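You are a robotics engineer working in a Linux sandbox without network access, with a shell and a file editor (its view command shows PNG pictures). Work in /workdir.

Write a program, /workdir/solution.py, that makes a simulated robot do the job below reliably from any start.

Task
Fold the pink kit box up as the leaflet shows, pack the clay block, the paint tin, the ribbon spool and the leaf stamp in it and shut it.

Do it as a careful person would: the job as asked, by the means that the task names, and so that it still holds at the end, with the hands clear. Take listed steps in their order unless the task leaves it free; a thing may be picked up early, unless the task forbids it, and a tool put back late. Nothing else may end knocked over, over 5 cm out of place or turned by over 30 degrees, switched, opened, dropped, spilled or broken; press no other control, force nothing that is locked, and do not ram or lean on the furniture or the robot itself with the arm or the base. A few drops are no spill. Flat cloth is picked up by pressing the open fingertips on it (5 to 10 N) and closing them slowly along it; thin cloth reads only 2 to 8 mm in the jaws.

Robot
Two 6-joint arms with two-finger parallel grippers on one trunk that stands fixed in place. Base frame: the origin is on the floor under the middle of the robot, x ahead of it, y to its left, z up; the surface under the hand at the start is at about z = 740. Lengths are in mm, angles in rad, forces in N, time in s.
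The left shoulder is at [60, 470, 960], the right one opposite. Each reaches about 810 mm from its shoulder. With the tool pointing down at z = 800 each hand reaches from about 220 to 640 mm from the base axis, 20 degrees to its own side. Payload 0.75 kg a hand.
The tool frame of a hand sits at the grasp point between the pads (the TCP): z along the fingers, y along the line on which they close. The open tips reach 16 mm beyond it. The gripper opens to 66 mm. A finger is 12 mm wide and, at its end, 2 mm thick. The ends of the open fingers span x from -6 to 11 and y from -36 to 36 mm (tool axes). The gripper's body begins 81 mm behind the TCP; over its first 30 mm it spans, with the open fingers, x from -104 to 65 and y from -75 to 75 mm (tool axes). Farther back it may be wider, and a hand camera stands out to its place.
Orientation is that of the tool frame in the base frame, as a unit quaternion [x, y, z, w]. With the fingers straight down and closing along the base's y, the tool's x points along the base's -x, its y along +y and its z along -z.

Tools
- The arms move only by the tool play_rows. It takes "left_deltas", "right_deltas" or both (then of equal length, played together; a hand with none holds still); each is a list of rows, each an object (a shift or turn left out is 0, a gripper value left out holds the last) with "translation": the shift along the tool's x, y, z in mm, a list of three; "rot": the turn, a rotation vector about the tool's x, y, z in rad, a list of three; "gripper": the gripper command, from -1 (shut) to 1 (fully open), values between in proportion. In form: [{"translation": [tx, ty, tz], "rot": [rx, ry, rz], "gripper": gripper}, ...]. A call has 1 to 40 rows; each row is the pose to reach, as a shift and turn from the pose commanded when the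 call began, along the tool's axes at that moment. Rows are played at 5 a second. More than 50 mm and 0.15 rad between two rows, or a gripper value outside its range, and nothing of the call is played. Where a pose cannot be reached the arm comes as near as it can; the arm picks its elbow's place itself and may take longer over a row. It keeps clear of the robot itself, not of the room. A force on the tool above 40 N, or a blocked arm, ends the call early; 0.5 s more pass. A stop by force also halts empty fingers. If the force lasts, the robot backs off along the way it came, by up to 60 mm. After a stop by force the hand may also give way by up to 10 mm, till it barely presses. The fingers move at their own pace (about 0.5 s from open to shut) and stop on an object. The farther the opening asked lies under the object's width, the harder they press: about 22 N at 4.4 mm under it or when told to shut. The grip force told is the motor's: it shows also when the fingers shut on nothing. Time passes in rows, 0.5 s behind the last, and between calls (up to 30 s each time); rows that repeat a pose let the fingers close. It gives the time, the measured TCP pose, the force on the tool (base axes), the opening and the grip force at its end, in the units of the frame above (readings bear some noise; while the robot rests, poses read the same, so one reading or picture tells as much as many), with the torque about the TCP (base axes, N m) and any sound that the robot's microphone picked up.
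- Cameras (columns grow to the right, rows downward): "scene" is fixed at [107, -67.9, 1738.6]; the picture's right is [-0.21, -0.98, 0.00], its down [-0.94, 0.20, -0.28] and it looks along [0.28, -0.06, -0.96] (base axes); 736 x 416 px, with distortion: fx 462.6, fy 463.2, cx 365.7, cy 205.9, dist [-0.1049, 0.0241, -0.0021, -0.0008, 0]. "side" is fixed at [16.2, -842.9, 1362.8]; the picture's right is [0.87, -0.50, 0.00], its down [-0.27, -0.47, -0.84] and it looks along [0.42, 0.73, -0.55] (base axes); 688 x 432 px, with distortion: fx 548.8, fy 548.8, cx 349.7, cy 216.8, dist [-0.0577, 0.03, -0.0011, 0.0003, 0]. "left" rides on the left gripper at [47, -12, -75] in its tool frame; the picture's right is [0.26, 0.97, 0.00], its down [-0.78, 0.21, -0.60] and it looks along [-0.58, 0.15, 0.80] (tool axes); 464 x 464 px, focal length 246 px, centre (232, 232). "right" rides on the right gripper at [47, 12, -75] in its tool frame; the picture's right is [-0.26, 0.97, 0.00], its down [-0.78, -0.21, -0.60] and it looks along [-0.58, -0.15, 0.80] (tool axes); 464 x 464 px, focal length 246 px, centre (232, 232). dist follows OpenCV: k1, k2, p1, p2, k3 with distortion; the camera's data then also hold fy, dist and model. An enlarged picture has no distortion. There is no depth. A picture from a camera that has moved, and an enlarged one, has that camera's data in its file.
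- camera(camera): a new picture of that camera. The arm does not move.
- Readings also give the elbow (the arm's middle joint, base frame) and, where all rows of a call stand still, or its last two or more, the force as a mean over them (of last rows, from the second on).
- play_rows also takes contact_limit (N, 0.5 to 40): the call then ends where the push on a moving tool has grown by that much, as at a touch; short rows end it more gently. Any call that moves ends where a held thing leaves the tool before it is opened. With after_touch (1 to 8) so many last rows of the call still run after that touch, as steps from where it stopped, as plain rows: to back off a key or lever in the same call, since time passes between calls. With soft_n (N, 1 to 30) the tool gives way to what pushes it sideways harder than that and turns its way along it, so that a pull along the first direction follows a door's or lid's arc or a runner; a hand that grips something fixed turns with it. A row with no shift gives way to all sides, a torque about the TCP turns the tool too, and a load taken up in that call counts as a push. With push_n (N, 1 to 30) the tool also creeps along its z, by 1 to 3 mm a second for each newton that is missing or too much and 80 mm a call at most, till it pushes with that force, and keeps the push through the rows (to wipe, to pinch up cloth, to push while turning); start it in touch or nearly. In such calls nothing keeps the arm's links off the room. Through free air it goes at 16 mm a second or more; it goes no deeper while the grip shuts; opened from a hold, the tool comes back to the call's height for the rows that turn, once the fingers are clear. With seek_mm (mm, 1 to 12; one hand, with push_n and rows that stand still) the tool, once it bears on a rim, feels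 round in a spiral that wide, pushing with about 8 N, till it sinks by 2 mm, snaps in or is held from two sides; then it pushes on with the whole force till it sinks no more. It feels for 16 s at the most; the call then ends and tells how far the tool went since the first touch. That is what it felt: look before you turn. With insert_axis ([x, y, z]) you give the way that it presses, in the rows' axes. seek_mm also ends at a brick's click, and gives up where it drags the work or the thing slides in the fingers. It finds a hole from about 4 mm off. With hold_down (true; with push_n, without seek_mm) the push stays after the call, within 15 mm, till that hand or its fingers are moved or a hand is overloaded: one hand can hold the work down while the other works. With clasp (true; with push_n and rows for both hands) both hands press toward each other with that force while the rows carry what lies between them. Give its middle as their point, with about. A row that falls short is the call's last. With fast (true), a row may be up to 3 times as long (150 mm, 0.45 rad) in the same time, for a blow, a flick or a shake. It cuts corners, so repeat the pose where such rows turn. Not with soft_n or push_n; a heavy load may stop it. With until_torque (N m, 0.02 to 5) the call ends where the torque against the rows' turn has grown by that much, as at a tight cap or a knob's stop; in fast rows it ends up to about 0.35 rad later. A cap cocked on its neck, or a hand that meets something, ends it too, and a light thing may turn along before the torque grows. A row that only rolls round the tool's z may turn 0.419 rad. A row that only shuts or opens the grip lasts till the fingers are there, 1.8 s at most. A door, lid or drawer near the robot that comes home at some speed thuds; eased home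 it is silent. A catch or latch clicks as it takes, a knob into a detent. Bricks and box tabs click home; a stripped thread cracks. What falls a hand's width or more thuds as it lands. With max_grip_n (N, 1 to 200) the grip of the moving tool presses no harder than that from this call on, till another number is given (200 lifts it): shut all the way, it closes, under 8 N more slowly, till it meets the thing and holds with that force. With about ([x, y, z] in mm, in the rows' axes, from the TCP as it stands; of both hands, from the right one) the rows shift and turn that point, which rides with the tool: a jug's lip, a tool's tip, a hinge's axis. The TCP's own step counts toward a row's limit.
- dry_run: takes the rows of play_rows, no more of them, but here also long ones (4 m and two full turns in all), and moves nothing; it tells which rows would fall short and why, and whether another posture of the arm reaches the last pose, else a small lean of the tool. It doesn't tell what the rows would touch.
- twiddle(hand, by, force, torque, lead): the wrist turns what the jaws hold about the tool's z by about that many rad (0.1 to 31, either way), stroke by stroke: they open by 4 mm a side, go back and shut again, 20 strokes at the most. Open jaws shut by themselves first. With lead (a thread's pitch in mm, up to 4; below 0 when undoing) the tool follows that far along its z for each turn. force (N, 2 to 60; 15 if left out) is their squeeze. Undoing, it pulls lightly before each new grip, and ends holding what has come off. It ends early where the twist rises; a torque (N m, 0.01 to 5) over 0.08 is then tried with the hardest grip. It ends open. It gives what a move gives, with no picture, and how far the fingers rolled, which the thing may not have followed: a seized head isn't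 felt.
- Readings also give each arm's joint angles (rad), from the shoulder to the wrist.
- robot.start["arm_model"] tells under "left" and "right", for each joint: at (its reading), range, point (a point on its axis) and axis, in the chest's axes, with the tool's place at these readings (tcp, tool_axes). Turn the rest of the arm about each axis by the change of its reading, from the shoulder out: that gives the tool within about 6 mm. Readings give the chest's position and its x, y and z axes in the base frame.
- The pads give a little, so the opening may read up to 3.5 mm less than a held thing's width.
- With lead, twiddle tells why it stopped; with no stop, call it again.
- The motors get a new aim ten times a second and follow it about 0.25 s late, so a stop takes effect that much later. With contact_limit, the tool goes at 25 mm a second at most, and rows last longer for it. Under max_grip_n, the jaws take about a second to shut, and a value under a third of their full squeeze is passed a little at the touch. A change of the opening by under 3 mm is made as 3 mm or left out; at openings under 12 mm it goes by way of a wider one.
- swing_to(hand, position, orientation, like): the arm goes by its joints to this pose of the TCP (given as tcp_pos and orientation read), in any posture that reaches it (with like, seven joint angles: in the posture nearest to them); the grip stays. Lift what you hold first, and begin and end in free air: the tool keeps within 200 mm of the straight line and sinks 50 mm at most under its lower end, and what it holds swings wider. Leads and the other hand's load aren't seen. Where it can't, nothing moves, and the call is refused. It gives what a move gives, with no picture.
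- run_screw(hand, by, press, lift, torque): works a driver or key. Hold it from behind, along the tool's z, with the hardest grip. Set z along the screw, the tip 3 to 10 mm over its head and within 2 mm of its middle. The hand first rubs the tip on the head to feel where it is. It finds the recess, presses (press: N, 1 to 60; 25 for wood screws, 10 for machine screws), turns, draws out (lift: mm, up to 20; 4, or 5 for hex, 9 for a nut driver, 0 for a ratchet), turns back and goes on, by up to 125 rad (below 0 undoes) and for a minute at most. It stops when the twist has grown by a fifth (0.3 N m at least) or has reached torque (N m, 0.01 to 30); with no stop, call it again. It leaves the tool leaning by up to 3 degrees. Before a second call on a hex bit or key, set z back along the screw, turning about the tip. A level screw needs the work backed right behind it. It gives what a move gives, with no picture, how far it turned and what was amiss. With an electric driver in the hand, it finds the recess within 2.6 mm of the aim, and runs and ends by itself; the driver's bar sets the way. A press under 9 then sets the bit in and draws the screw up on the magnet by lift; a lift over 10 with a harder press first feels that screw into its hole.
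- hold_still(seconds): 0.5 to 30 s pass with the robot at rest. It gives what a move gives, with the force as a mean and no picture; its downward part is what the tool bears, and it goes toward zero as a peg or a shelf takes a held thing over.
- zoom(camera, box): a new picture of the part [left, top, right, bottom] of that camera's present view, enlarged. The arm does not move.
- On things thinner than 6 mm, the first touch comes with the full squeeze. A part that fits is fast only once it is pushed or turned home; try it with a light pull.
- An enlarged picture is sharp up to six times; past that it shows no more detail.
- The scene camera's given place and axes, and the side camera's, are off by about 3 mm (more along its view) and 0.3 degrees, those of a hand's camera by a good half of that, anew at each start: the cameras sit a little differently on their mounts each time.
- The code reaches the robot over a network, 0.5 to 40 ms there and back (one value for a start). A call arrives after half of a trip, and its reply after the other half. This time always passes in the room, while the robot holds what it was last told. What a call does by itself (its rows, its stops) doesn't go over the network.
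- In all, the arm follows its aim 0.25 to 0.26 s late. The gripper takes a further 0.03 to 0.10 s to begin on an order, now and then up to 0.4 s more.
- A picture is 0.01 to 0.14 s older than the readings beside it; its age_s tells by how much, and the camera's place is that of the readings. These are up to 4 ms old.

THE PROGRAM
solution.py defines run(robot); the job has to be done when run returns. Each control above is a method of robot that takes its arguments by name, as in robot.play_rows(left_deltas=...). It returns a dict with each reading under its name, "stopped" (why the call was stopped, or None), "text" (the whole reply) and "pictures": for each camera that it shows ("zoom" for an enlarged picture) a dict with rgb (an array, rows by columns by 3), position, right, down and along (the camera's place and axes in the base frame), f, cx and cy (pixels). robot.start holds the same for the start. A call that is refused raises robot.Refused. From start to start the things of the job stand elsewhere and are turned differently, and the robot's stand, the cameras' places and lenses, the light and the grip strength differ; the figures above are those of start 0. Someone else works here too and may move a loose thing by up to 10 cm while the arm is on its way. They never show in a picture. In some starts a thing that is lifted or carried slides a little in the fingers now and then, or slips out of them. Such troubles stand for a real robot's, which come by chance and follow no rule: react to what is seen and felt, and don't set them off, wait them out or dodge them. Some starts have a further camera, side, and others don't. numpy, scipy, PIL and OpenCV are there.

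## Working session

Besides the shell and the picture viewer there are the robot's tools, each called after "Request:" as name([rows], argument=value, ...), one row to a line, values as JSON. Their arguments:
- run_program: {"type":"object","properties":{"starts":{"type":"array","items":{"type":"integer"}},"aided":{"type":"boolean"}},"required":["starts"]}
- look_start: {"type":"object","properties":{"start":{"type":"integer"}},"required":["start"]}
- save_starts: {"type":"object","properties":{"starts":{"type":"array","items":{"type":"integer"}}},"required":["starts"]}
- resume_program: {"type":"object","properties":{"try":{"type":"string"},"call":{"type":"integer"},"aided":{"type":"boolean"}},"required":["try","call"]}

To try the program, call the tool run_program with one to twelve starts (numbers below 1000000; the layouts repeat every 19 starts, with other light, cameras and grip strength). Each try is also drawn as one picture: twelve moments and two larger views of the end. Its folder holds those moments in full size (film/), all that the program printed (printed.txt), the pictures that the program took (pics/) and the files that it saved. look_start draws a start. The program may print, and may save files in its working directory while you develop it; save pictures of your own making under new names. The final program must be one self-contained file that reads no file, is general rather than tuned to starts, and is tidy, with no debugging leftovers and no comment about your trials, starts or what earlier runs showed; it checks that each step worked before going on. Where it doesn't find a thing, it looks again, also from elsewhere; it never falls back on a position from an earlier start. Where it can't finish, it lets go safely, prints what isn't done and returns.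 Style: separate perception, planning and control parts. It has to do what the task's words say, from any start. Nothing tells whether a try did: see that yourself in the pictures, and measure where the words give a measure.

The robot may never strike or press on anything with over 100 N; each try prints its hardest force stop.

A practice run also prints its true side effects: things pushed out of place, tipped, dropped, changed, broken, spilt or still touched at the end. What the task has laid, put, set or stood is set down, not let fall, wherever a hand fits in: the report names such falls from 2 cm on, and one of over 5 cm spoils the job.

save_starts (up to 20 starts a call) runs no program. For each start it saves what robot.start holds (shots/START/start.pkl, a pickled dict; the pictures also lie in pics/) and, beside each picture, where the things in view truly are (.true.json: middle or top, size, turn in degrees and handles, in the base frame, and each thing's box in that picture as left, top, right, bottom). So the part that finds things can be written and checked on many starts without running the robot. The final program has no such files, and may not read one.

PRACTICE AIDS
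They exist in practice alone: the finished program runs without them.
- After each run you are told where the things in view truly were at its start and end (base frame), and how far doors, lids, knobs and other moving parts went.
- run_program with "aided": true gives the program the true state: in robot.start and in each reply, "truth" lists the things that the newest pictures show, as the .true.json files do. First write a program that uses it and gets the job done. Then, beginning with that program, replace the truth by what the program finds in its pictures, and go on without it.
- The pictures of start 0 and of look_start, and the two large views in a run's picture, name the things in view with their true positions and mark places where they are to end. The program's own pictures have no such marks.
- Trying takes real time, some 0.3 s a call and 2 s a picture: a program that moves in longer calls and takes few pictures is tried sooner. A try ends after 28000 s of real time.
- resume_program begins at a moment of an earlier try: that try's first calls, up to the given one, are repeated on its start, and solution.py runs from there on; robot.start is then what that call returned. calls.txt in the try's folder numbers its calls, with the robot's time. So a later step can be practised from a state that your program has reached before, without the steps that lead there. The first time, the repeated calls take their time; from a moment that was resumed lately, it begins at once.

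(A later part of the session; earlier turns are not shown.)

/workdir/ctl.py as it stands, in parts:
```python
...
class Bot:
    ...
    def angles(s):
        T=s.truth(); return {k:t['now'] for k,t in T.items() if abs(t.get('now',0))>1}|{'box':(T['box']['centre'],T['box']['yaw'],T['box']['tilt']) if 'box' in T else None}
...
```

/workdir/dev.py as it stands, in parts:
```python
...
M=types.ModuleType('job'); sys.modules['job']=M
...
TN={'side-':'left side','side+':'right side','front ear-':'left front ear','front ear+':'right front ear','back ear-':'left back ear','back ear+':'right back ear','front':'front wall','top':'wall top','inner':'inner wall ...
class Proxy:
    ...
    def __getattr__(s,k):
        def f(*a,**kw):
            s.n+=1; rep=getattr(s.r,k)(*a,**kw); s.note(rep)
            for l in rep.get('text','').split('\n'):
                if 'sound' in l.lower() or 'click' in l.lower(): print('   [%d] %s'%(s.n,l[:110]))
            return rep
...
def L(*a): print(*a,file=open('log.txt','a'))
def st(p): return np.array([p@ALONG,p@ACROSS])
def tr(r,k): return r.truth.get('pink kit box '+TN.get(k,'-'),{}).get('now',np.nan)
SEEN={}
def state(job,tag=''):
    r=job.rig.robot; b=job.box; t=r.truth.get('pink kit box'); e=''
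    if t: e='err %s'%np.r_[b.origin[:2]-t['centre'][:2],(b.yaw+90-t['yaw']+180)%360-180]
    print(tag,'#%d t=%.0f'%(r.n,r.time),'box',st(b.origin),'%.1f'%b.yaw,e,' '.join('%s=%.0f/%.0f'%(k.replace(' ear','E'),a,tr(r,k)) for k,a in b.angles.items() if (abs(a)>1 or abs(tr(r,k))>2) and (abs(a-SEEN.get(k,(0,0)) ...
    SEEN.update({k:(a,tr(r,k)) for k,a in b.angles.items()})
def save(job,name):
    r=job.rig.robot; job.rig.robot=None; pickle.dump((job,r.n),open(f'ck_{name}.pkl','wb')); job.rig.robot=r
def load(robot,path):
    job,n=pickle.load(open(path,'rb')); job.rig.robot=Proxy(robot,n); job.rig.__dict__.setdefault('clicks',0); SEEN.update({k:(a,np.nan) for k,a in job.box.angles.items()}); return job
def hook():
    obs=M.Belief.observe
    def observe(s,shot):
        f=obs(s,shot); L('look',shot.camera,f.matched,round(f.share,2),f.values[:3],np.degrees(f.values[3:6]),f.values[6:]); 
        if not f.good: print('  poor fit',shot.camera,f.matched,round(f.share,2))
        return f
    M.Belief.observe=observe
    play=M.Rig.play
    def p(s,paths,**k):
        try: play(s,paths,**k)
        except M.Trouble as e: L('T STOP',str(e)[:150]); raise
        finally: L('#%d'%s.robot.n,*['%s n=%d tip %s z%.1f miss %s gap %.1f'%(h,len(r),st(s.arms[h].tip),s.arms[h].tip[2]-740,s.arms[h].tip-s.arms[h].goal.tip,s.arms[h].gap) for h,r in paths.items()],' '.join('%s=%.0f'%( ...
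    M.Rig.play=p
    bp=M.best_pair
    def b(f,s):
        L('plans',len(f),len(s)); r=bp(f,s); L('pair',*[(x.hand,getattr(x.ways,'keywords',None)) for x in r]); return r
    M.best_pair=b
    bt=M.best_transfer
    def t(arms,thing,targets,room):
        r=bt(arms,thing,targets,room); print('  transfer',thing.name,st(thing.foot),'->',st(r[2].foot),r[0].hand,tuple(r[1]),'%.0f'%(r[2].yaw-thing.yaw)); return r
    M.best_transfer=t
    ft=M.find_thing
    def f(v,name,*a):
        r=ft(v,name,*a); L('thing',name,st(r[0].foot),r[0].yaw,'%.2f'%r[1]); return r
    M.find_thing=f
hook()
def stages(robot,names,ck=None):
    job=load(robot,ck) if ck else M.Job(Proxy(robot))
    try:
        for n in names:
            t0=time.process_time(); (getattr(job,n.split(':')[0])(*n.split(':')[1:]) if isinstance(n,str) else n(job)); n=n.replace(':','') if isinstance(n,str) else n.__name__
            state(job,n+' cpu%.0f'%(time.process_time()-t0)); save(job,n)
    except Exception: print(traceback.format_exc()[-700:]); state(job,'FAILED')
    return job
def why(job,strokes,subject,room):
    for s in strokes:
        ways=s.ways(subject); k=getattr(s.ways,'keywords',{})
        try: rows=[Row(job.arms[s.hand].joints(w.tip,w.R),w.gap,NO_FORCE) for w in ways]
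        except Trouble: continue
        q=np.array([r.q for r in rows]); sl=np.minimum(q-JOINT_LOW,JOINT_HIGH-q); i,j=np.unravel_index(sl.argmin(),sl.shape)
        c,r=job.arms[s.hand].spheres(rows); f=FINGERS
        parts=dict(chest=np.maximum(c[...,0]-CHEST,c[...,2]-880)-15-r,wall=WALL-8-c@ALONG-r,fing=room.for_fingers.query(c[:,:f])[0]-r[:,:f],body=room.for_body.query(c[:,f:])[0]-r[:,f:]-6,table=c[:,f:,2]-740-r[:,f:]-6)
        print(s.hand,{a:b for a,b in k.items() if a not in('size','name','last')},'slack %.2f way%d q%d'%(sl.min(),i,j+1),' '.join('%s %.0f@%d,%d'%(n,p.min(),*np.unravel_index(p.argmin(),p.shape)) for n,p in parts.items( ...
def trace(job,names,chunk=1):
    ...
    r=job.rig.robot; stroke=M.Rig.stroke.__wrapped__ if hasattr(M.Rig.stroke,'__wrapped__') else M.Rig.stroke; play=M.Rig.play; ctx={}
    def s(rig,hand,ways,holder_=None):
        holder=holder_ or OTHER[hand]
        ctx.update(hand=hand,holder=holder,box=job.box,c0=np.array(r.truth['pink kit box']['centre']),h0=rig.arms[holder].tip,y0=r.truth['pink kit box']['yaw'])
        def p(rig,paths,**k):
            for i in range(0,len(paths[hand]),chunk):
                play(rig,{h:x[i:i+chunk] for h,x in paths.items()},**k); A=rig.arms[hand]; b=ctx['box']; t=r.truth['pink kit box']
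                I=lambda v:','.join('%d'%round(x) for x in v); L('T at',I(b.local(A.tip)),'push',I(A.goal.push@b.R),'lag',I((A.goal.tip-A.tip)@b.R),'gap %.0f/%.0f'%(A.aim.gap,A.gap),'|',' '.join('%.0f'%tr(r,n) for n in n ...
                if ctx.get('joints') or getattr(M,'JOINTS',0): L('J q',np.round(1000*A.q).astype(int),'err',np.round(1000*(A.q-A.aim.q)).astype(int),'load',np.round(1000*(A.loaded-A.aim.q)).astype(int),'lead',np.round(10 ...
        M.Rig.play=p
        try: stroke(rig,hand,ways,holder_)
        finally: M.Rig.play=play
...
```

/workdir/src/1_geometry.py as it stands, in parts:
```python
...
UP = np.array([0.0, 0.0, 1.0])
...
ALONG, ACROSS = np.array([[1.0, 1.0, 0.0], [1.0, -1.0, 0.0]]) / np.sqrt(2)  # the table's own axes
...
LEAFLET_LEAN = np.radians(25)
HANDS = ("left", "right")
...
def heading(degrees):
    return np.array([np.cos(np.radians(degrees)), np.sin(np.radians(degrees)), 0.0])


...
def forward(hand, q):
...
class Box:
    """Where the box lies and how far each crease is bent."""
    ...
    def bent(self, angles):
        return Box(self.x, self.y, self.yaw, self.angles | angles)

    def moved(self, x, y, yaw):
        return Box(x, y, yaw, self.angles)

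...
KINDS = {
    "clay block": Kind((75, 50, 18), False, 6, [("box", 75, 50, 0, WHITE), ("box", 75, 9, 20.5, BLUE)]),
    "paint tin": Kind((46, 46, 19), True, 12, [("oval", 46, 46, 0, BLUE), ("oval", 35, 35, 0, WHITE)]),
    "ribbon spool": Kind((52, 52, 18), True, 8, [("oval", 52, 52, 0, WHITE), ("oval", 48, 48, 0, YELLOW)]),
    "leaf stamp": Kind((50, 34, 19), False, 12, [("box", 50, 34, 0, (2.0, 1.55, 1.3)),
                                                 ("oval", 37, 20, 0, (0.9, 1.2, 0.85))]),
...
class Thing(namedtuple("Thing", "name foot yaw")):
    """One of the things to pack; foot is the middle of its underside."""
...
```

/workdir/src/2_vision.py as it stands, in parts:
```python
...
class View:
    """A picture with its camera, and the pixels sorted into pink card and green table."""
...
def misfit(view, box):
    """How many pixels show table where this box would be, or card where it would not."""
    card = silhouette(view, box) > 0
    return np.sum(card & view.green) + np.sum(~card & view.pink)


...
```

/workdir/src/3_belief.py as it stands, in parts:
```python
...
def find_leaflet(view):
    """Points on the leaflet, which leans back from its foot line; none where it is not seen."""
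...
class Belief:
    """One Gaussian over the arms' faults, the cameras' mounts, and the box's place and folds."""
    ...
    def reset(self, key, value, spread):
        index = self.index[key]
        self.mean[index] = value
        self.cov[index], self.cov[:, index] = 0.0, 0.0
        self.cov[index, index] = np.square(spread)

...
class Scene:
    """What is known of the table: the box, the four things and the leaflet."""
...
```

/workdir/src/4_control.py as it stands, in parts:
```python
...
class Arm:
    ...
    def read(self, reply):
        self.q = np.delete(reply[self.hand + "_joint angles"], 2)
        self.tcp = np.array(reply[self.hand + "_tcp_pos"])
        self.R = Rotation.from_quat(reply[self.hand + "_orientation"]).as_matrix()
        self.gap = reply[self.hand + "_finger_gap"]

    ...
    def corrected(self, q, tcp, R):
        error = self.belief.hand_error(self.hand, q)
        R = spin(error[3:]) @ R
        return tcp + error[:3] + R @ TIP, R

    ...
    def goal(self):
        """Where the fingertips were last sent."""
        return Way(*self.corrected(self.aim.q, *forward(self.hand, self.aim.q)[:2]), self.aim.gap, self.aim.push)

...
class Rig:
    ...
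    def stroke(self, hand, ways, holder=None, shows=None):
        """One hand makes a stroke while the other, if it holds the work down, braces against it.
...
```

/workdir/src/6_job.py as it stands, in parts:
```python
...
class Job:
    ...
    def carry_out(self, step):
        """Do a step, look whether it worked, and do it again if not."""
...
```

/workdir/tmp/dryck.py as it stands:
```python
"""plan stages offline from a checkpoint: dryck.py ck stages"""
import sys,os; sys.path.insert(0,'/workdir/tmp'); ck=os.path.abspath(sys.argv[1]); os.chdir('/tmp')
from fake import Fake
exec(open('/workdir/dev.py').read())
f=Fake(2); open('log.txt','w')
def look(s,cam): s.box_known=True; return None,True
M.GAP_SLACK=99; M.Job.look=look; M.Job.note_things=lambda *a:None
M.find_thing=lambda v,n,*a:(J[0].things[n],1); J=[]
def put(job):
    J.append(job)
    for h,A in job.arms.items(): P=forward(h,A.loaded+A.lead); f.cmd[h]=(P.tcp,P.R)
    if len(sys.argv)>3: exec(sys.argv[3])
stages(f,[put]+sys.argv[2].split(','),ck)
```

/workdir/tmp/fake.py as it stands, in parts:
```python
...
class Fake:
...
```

```bash
cd /workdir; python3 - <<'E'
s=open('dev.py').read()
i=s.index('def load('); j=s.index('def why(')
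s=s[:i]+'''def load(robot,path):
    job,n=pickle.load(open(path,'rb')); job.rig.robot=Proxy(robot,n); job.rig.__dict__.setdefault('clicks',0)
    if 'scene' not in job.__dict__:
        job.scene=M.Scene(); job.scene.belief,job.scene.things,job.scene.leaflet=job.belief,job.things,job.leaflet; job.back_raised=False
    SEEN.update({k:(a,np.nan) for k,a in job.box.angles.items()}); return job
def hook():
    obs=M.Belief.observe; ch=M.Belief.choose; inside=[]
    def observe(s,shot):
        f=obs(s,shot); L('  try' if inside else 'look',shot.camera,f.matched,round(f.share,2),'sur %.1f'%f.surprise,*(['misfit',misfit(s.corrected(shot),s.box)] if inside else [f.values[:3],np.degrees(f.values[3:6])]),f.values[6:],'' if f.good else 'POOR'); return f
    M.Belief.observe=observe
    def choose(s,shots,g):
        inside.append(1); r=ch(s,shots,g); inside.pop(); L('chose',r,len(g),{k:round(s.box.angles[k]) for x in g for k in x}); return r
    M.Belief.choose=choose
    sh=M.Scene.shows
    def shows(s,shot,folds):
        v=s.belief.corrected(shot); b=s.box; r=sh(s,shot,folds)
        L('shows',r,{k:round(a) for k,a in folds.items()},[int(misfit(v,b.bent({n:b.angles[n]+p*(a-b.angles[n]) for n,a in folds.items()}))) for p in (0,.15,.3,.6,.8,1,1.2)]); return r
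    M.Scene.shows=shows
    play=M.Rig.play
    def p(s,paths,**k):
        try: play(s,paths,**k)
        except M.Trouble as e: L('T STOP',str(e)[:150]); raise
        finally: L('#%d'%s.robot.n,*['%s n=%d tip %s z%.1f miss %s gap %.1f'%(h,len(r),st(s.arms[h].tip),s.arms[h].tip[2]-740,s.arms[h].tip-s.arms[h].goal.tip,s.arms[h].gap) for h,r in paths.items()],' '.join('%s=%.0f'%(k.replace(' ear','E'),tr(s.robot,k)) for k in TN if abs(tr(s.robot,k))>2))
    M.Rig.play=p
    bp=M.best_pair
    def b(f,s):
        L('plans',len(f),len(s)); r=bp(f,s); L('pair',*[(x.hand,getattr(x.ways,'keywords',None)) for x in r]); return r
    M.best_pair=b
    bt=M.plan_transfer
    def t(arms,thing,*a):
        r=bt(arms,thing,*a); L('transfer',thing.name,st(thing.foot),'->',st(r[2].foot),r[0].hand,tuple(r[1]),'%.0f'%(r[2].yaw-thing.yaw)); return r
    M.plan_transfer=t
    ft=M.find_thing
    def f(v,name,*a):
        r=ft(v,name,*a); L('thing',name,a[1],st(r[0].foot),r[0].yaw,'%.2f'%r[1]); return r
    M.find_thing=f
hook()
NAMES='side- side+ fear- fear+ front roll bear- bear+ wing+ wing- flap lift back pack shut'.split()
QUIET=[]
def stages(robot,names,ck=None):
    """names: 'begin', step names or ranges 'a..b' of NAMES, or functions(job)"""
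    job=load(robot,ck) if ck else M.Job(Proxy(robot)); todo=[]
    for n in names: todo+=NAMES[NAMES.index(n.split('..')[0]):NAMES.index(n.split('..')[1])+1] if isinstance(n,str) and '..' in n else [n]
    steps=dict(zip(NAMES,job.steps()))
    try:
        for n in todo:
            t0=time.process_time(); L('STAGE',n)
            if n in steps: job.carry_out(steps[n])
            elif isinstance(n,str): getattr(job,n)()
            else: n(job); n=n.__name__
            state(job,n+' cpu%.0f'%(time.process_time()-t0)); save(job,n)
        if QUIET: print('finished')
    except Exception as e:
        del QUIET[:]; print(e if isinstance(e,M.Trouble) else traceback.format_exc()[-700:]); state(job,'FAILED in %s'%n)
    return job
'''+s[j:]
s=s.replace("    print(tag,'#%d t=%.0f'","    (L if QUIET else print)(tag,'#%d t=%.0f'")
s=s.replace("def s(rig,hand,ways,holder_=None):","def s(rig,hand,ways,holder_=None,shows=None):").replace("try: stroke(rig,hand,ways,holder_)","try: stroke(rig,hand,ways,holder_,shows)")
s=s.replace("if 'sound' in l.lower() or 'click' in l.lower(): print(","if l.startswith('heard'): (L if 'click' in l else print)(")
open('dev.py','w').write(s)
E
cat > tmp/dry.py <<'E'
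"""plan stages offline (dry.py start stages [seed]): the fake robot plays the rows; looks confirm the first guess"""
import sys,os; sys.path.insert(0,'/workdir/tmp'); ck=os.path.abspath(sys.argv[1]) if sys.argv[1].endswith('pkl') else None
wd='/tmp/d%d'%os.getpid() if os.environ.get('PAR') else '/tmp'; os.makedirs(wd,exist_ok=True); os.chdir(wd)
from fake import Fake
exec(open('/workdir/dev.py').read())
f=Fake(2 if ck else int(sys.argv[1])); open('log.txt','w'); J=[]
if os.environ.get('Q'): QUIET.append(1)
seed=int(os.environ.get('SEED',0)); rng=np.random.default_rng(seed)
T={t['name']:t for t in f.start['truth']}
def choose(s,shots,g):
    for n,a in g[0].items(): s.reset(n,a+rng.normal(0,1.2)*bool(seed)*(a>40),1)
    return True
M.Belief.choose=choose; M.Belief.observe=lambda s,shot:M.Fit(0,0,999,1,0); M.Scene.shows=lambda *a:True
M.Scene.take_in=lambda *a:True; M.GAP_SLACK=99; M.Rig.shoot=lambda s,c:None; M.Belief.corrected=lambda *a:None
M.find_thing=lambda v,n,*a:(J[0].scene.things[n],1)
def seat(job,f=M.Job.seat_tabs): job.rig.clicks=2; f(job)
M.Job.seat_tabs=seat
ex=M.Scene.expect
def expect(s,b,sp): d=rng.uniform(-1,1,3)*[5,5,2.5]*bool(seed); ex(s,b.moved(b.x+d[0],b.y+d[1],b.yaw+d[2]),sp)
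M.Scene.expect=expect
def put(job):
    J.append(job)
    if ck:
        for h,A in job.arms.items(): P=forward(h,A.loaded+A.lead); f.cmd[h]=(P.tcp,P.R)
    else:
        t=T['pink kit box']; ex(job.scene,Box(*t['centre'][:2],t['yaw']-90),1)
        for n in KINDS: job.scene.things[n]=Thing(n,np.array([*T[n]['centre'][:2],740.]),T[n]['yaw'])
        job.scene.leaflet=pickle.load(open('/workdir/tmp/leaflets.pkl','rb'))[int(sys.argv[1])]
        B=job.scene.belief
        if seed:
            for h in HANDS: B.mean[B.index[h]]=rng.normal(size=14)*B.ARM*0.7
    if len(sys.argv)>3: exec(sys.argv[3],globals()|{'job':job})
job=stages(f,[put]+sys.argv[2].split(','),ck)
E
rm tmp/dryck.py
cat > tmp/leaf.py <<'E'
import sys,os,json; sys.path.insert(0,'/workdir/tmp'); os.chdir('/tmp')
from fake import Fake
exec(open('/workdir/dev.py').read())
out={}
for i in range(19):
    f=Fake(i); T={t['name']:t for t in f.start['truth']}
    p=f.start['pictures']['scene']; v=View(p); seen=find_leaflet(v); l=T.get('leaflet')
    back=heading(l['yaw']+90); back*=np.sign(back@ACROSS); side=np.cross(UP,back); rise=np.cos(LEAFLET_LEAN)*UP+np.sin(LEAFLET_LEAN)*back
    c=np.array(l['centre']); out[i]=np.array([c+a*side+b*rise for a in range(-210,211,12) for b in range(-147,148,12)])
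    foot=out[i][out[i][:,2]<745]; b=T['pink kit box']
    print(i,'foot',st(foot[0]).round(),st(foot[-1]).round(),'box',st(np.array(b['centre'])).round(),round(b['yaw']-90)%360,*[n[:4]+str(st(np.array(T[n]['centre'])).round()) if n in T else n+'?' for n in KINDS])
pickle.dump(out,open('/workdir/tmp/leaflets.pkl','wb'))
E
python3 tmp/leaf.py
```

```text
0 foot [-67. 653.] [348. 587.] box [107. 327.] 35 clay[370. 235.] pain[412. 328.] ribb[273. 512.] leaf[360. 476.]Traceback (most recent call last):
  File "/workdir/tmp/leaf.py", line 8, in <module>
    back=heading(l['yaw']+90); back*=np.sign(back@ACROSS); side=np.cross(UP,back); rise=np.cos(LEAFLET_LEAN)*UP+np.sin(LEAFLET_LEAN)*back
                 ~^^^^^^^
TypeError: 'NoneType' object is not subscriptable
```

```bash
cd /workdir && ls && wc -l src/*.py dev.py tmp/dry.py tmp/leaf.py
```

```text
__pycache__
ctl.py
dev.py
exp.py
kin.py
lib0.py
old
pics
runs
sheet.py
shots
solution.py
src
start0
tl.sh
tmp
   309 src/1_geometry.py
   190 src/2_vision.py
   251 src/3_belief.py
   233 src/4_control.py
   687 src/5_planning.py
   367 src/6_job.py
   110 dev.py
    33 tmp/dry.py
    12 tmp/leaf.py
  2192 total
```

```bash
cd /workdir && cat tmp/leaf.py && cat tmp/dry.py && cat dev.py
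```

```text
import sys,os,json; sys.path.insert(0,'/workdir/tmp'); os.chdir('/tmp')
from fake import Fake
exec(open('/workdir/dev.py').read())
out={}
for i in range(19):
    f=Fake(i); T={t['name']:t for t in f.start['truth']}
    p=f.start['pictures']['scene']; v=View(p); seen=find_leaflet(v); l=T.get('leaflet')
    back=heading(l['yaw']+90); back*=np.sign(back@ACROSS); side=np.cross(UP,back); rise=np.cos(LEAFLET_LEAN)*UP+np.sin(LEAFLET_LEAN)*back
    c=np.array(l['centre']); out[i]=np.array([c+a*side+b*rise for a in range(-210,211,12) for b in range(-147,148,12)])
    foot=out[i][out[i][:,2]<745]; b=T['pink kit box']
    print(i,'foot',st(foot[0]).round(),st(foot[-1]).round(),'box',st(np.array(b['centre'])).round(),round(b['yaw']-90)%360,*[n[:4]+str(st(np.array(T[n]['centre'])).round()) if n in T else n+'?' for n in KINDS])
pickle.dump(out,open('/workdir/tmp/leaflets.pkl','wb'))
"""plan stages offline (dry.py start stages [seed]): the fake robot plays the rows; looks confirm the first guess"""
import sys,os; sys.path.insert(0,'/workdir/tmp'); ck=os.path.abspath(sys.argv[1]) if sys.argv[1].endswith('pkl') else None
wd='/tmp/d%d'%os.getpid() if os.environ.get('PAR') else '/tmp'; os.makedirs(wd,exist_ok=True); os.chdir(wd)
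from fake import Fake
exec(open('/workdir/dev.py').read())
f=Fake(2 if ck else int(sys.argv[1])); open('log.txt','w'); J=[]
if os.environ.get('Q'): QUIET.append(1)
seed=int(os.environ.get('SEED',0)); rng=np.random.default_rng(seed)
T={t['name']:t for t in f.start['truth']}
def choose(s,shots,g):
    for n,a in g[0].items(): s.reset(n,a+rng.normal(0,1.2)*bool(seed)*(a>40),1)
    return True
M.Belief.choose=choose; M.Belief.observe=lambda s,shot:M.Fit(0,0,999,1,0); M.Scene.shows=lambda *a:True
M.Scene.take_in=lambda *a:True; M.GAP_SLACK=99; M.Rig.shoot=lambda s,c:None; M.Belief.corrected=lambda *a:None
M.find_thing=lambda v,n,*a:(J[0].scene.things[n],1)
def seat(job,f=M.Job.seat_tabs): job.rig.clicks=2; f(job)
M.Job.seat_tabs=seat
ex=M.Scene.expect
def expect(s,b,sp): d=rng.uniform(-1,1,3)*[5,5,2.5]*bool(seed); ex(s,b.moved(b.x+d[0],b.y+d[1],b.yaw+d[2]),sp)
M.Scene.expect=expect
def put(job):
    J.append(job)
    if ck:
        for h,A in job.arms.items(): P=forward(h,A.loaded+A.lead); f.cmd[h]=(P.tcp,P.R)
    else:
        t=T['pink kit box']; ex(job.scene,Box(*t['centre'][:2],t['yaw']-90),1)
        for n in KINDS: job.scene.things[n]=Thing(n,np.array([*T[n]['centre'][:2],740.]),T[n]['yaw'])
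        job.scene.leaflet=pickle.load(open('/workdir/tmp/leaflets.pkl','rb'))[int(sys.argv[1])]
        B=job.scene.belief
        if seed:
            for h in HANDS: B.mean[B.index[h]]=rng.normal(size=14)*B.ARM*0.7
    if len(sys.argv)>3: exec(sys.argv[3],globals()|{'job':job})
job=stages(f,[put]+sys.argv[2].split(','),ck)
"""development harness: runs stages of the job from src/, with checkpoints and comparisons with the truth"""
import glob,pickle,copy,os,sys,time,traceback,types
M=types.ModuleType('job'); sys.modules['job']=M
exec(compile(''.join(open(f).read() for f in sorted(glob.glob('/workdir/src/[1-9]*.py'))),'ALL','exec'),M.__dict__)
globals().update({k:v for k,v in M.__dict__.items() if not k.startswith('__')})
np.set_printoptions(precision=1,suppress=True,linewidth=220)
TN={'side-':'left side','side+':'right side','front ear-':'left front ear','front ear+':'right front ear','back ear-':'left back ear','back ear+':'right back ear','front':'front wall','top':'wall top','inner':'inner wall','back':'back wall','lid':'lid','wing-':'left lid wing','wing+':'right lid wing','flap':'lid flap'}
class Proxy:
    def __init__(s,r,n=0): s.r=r; s.n=n; s.start=r.start; s.Refused=r.Refused; s.truth={}; s.time=0; s.note(r.start); s.log=open('log.txt','a')
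    def note(s,rep):
        for t in rep.get('truth') or []: s.truth[t['name']]=t
        s.time=rep.get('time',s.time); s.last=rep
    def __getattr__(s,k):
        def f(*a,**kw):
            s.n+=1; rep=getattr(s.r,k)(*a,**kw); s.note(rep)
            for l in rep.get('text','').split('\n'):
                if l.startswith('heard'): (L if 'click' in l else print)('   [%d] %s'%(s.n,l[:110]))
            return rep
        return f
def L(*a): print(*a,file=open('log.txt','a'))
def st(p): return np.array([p@ALONG,p@ACROSS])
def tr(r,k): return r.truth.get('pink kit box '+TN.get(k,'-'),{}).get('now',np.nan)
SEEN={}
def state(job,tag=''):
    r=job.rig.robot; b=job.box; t=r.truth.get('pink kit box'); e=''
    if t: e='err %s'%np.r_[b.origin[:2]-t['centre'][:2],(b.yaw+90-t['yaw']+180)%360-180]
    (L if QUIET else print)(tag,'#%d t=%.0f'%(r.n,r.time),'box',st(b.origin),'%.1f'%b.yaw,e,' '.join('%s=%.0f/%.0f'%(k.replace(' ear','E'),a,tr(r,k)) for k,a in b.angles.items() if (abs(a)>1 or abs(tr(r,k))>2) and (abs(a-SEEN.get(k,(0,0))[0])>2 or abs(tr(r,k)-SEEN.get(k,(0,0))[1])>2)))
    SEEN.update({k:(a,tr(r,k)) for k,a in b.angles.items()})
def save(job,name):
    r=job.rig.robot; job.rig.robot=None; pickle.dump((job,r.n),open(f'ck_{name}.pkl','wb')); job.rig.robot=r
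def load(robot,path):
    job,n=pickle.load(open(path,'rb')); job.rig.robot=Proxy(robot,n); job.rig.__dict__.setdefault('clicks',0)
    if 'scene' not in job.__dict__:
        job.scene=M.Scene(); job.scene.belief,job.scene.things,job.scene.leaflet=job.belief,job.things,job.leaflet; job.back_raised=False
    SEEN.update({k:(a,np.nan) for k,a in job.box.angles.items()}); return job
def hook():
    obs=M.Belief.observe; ch=M.Belief.choose; inside=[]
    def observe(s,shot):
        f=obs(s,shot); L('  try' if inside else 'look',shot.camera,f.matched,round(f.share,2),'sur %.1f'%f.surprise,*(['misfit',misfit(s.corrected(shot),s.box)] if inside else [f.values[:3],np.degrees(f.values[3:6])]),f.values[6:],'' if f.good else 'POOR'); return f
    M.Belief.observe=observe
    def choose(s,shots,g):
        inside.append(1); r=ch(s,shots,g); inside.pop(); L('chose',r,len(g),{k:round(s.box.angles[k]) for x in g for k in x}); return r
    M.Belief.choose=choose
    sh=M.Scene.shows
    def shows(s,shot,folds):
        v=s.belief.corrected(shot); b=s.box; r=sh(s,shot,folds)
        L('shows',r,{k:round(a) for k,a in folds.items()},[int(misfit(v,b.bent({n:b.angles[n]+p*(a-b.angles[n]) for n,a in folds.items()}))) for p in (0,.15,.3,.6,.8,1,1.2)]); return r
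    M.Scene.shows=shows
    play=M.Rig.play
    def p(s,paths,**k):
        try: play(s,paths,**k)
        except M.Trouble as e: L('T STOP',str(e)[:150]); raise
        finally: L('#%d'%s.robot.n,*['%s n=%d tip %s z%.1f miss %s gap %.1f'%(h,len(r),st(s.arms[h].tip),s.arms[h].tip[2]-740,s.arms[h].tip-s.arms[h].goal.tip,s.arms[h].gap) for h,r in paths.items()],' '.join('%s=%.0f'%(k.replace(' ear','E'),tr(s.robot,k)) for k in TN if abs(tr(s.robot,k))>2))
    M.Rig.play=p
    bp=M.best_pair
    def b(f,s):
        L('plans',len(f),len(s)); r=bp(f,s); L('pair',*[(x.hand,getattr(x.ways,'keywords',None)) for x in r]); return r
    M.best_pair=b
    bt=M.plan_transfer
    def t(arms,thing,*a):
        r=bt(arms,thing,*a); L('transfer',thing.name,st(thing.foot),'->',st(r[2].foot),r[0].hand,tuple(r[1]),'%.0f'%(r[2].yaw-thing.yaw)); return r
    M.plan_transfer=t
    ft=M.find_thing
    def f(v,name,*a):
        r=ft(v,name,*a); L('thing',name,a[1],st(r[0].foot),r[0].yaw,'%.2f'%r[1]); return r
    M.find_thing=f
hook()
NAMES='side- side+ fear- fear+ front roll bear- bear+ wing+ wing- flap lift back pack shut'.split()
QUIET=[]
def stages(robot,names,ck=None):
    """names: 'begin', step names or ranges 'a..b' of NAMES, or functions(job)"""
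    job=load(robot,ck) if ck else M.Job(Proxy(robot)); todo=[]
    for n in names: todo+=NAMES[NAMES.index(n.split('..')[0]):NAMES.index(n.split('..')[1])+1] if isinstance(n,str) and '..' in n else [n]
    steps=dict(zip(NAMES,job.steps()))
    try:
        for n in todo:
            t0=time.process_time(); L('STAGE',n)
            if n in steps: job.carry_out(steps[n])
            elif isinstance(n,str): getattr(job,n)()
            else: n(job); n=n.__name__
            state(job,n+' cpu%.0f'%(time.process_time()-t0)); save(job,n)
        if QUIET: print('finished')
    except Exception as e:
        del QUIET[:]; print(e if isinstance(e,M.Trouble) else traceback.format_exc()[-700:]); state(job,'FAILED in %s'%n)
    return job
def why(job,strokes,subject,room):
    for s in strokes:
        ways=s.ways(subject); k=getattr(s.ways,'keywords',{})
        try: rows=[Row(job.arms[s.hand].joints(w.tip,w.R),w.gap,NO_FORCE) for w in ways]
        except Trouble: continue
        q=np.array([r.q for r in rows]); sl=np.minimum(q-JOINT_LOW,JOINT_HIGH-q); i,j=np.unravel_index(sl.argmin(),sl.shape)
        c,r=job.arms[s.hand].spheres(rows); f=FINGERS
        parts=dict(chest=np.maximum(c[...,0]-CHEST,c[...,2]-880)-15-r,wall=WALL-8-c@ALONG-r,fing=room.for_fingers.query(c[:,:f])[0]-r[:,:f],body=room.for_body.query(c[:,f:])[0]-r[:,f:]-6,table=c[:,f:,2]-740-r[:,f:]-6)
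        print(s.hand,{a:b for a,b in k.items() if a not in('size','name','last')},'slack %.2f way%d q%d'%(sl.min(),i,j+1),' '.join('%s %.0f@%d,%d'%(n,p.min(),*np.unravel_index(p.argmin(),p.shape)) for n,p in parts.items() if p.min()<20))
def trace(job,names,chunk=1):
    """from now on strokes run in short calls and are logged"""
    r=job.rig.robot; stroke=M.Rig.stroke.__wrapped__ if hasattr(M.Rig.stroke,'__wrapped__') else M.Rig.stroke; play=M.Rig.play; ctx={}
    def s(rig,hand,ways,holder_=None,shows=None):
        holder=holder_ or OTHER[hand]
        ctx.update(hand=hand,holder=holder,box=job.box,c0=np.array(r.truth['pink kit box']['centre']),h0=rig.arms[holder].tip,y0=r.truth['pink kit box']['yaw'])
        def p(rig,paths,**k):
            for i in range(0,len(paths[hand]),chunk):
                play(rig,{h:x[i:i+chunk] for h,x in paths.items()},**k); A=rig.arms[hand]; b=ctx['box']; t=r.truth['pink kit box']
                I=lambda v:','.join('%d'%round(x) for x in v); L('T at',I(b.local(A.tip)),'push',I(A.goal.push@b.R),'lag',I((A.goal.tip-A.tip)@b.R),'gap %.0f/%.0f'%(A.aim.gap,A.gap),'|',' '.join('%.0f'%tr(r,n) for n in names),'| box',I((t['centre']-ctx['c0'])@b.R),'%.0f'%(t['yaw']-ctx['y0']),'F %.0f %.0f'%tuple(np.linalg.norm(r.last[h+'_wrist_force']) for h in (hand,holder)))
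                if ctx.get('joints') or getattr(M,'JOINTS',0): L('J q',np.round(1000*A.q).astype(int),'err',np.round(1000*(A.q-A.aim.q)).astype(int),'load',np.round(1000*(A.loaded-A.aim.q)).astype(int),'lead',np.round(1000*A.lead).astype(int),'F',np.array(r.last[hand+'_wrist_force'])@b.R)
        M.Rig.play=p
        try: stroke(rig,hand,ways,holder_,shows)
        finally: M.Rig.play=play
    s.__wrapped__=stroke; M.Rig.stroke=s
def untrace(job): M.Rig.stroke=M.Rig.stroke.__wrapped__
```

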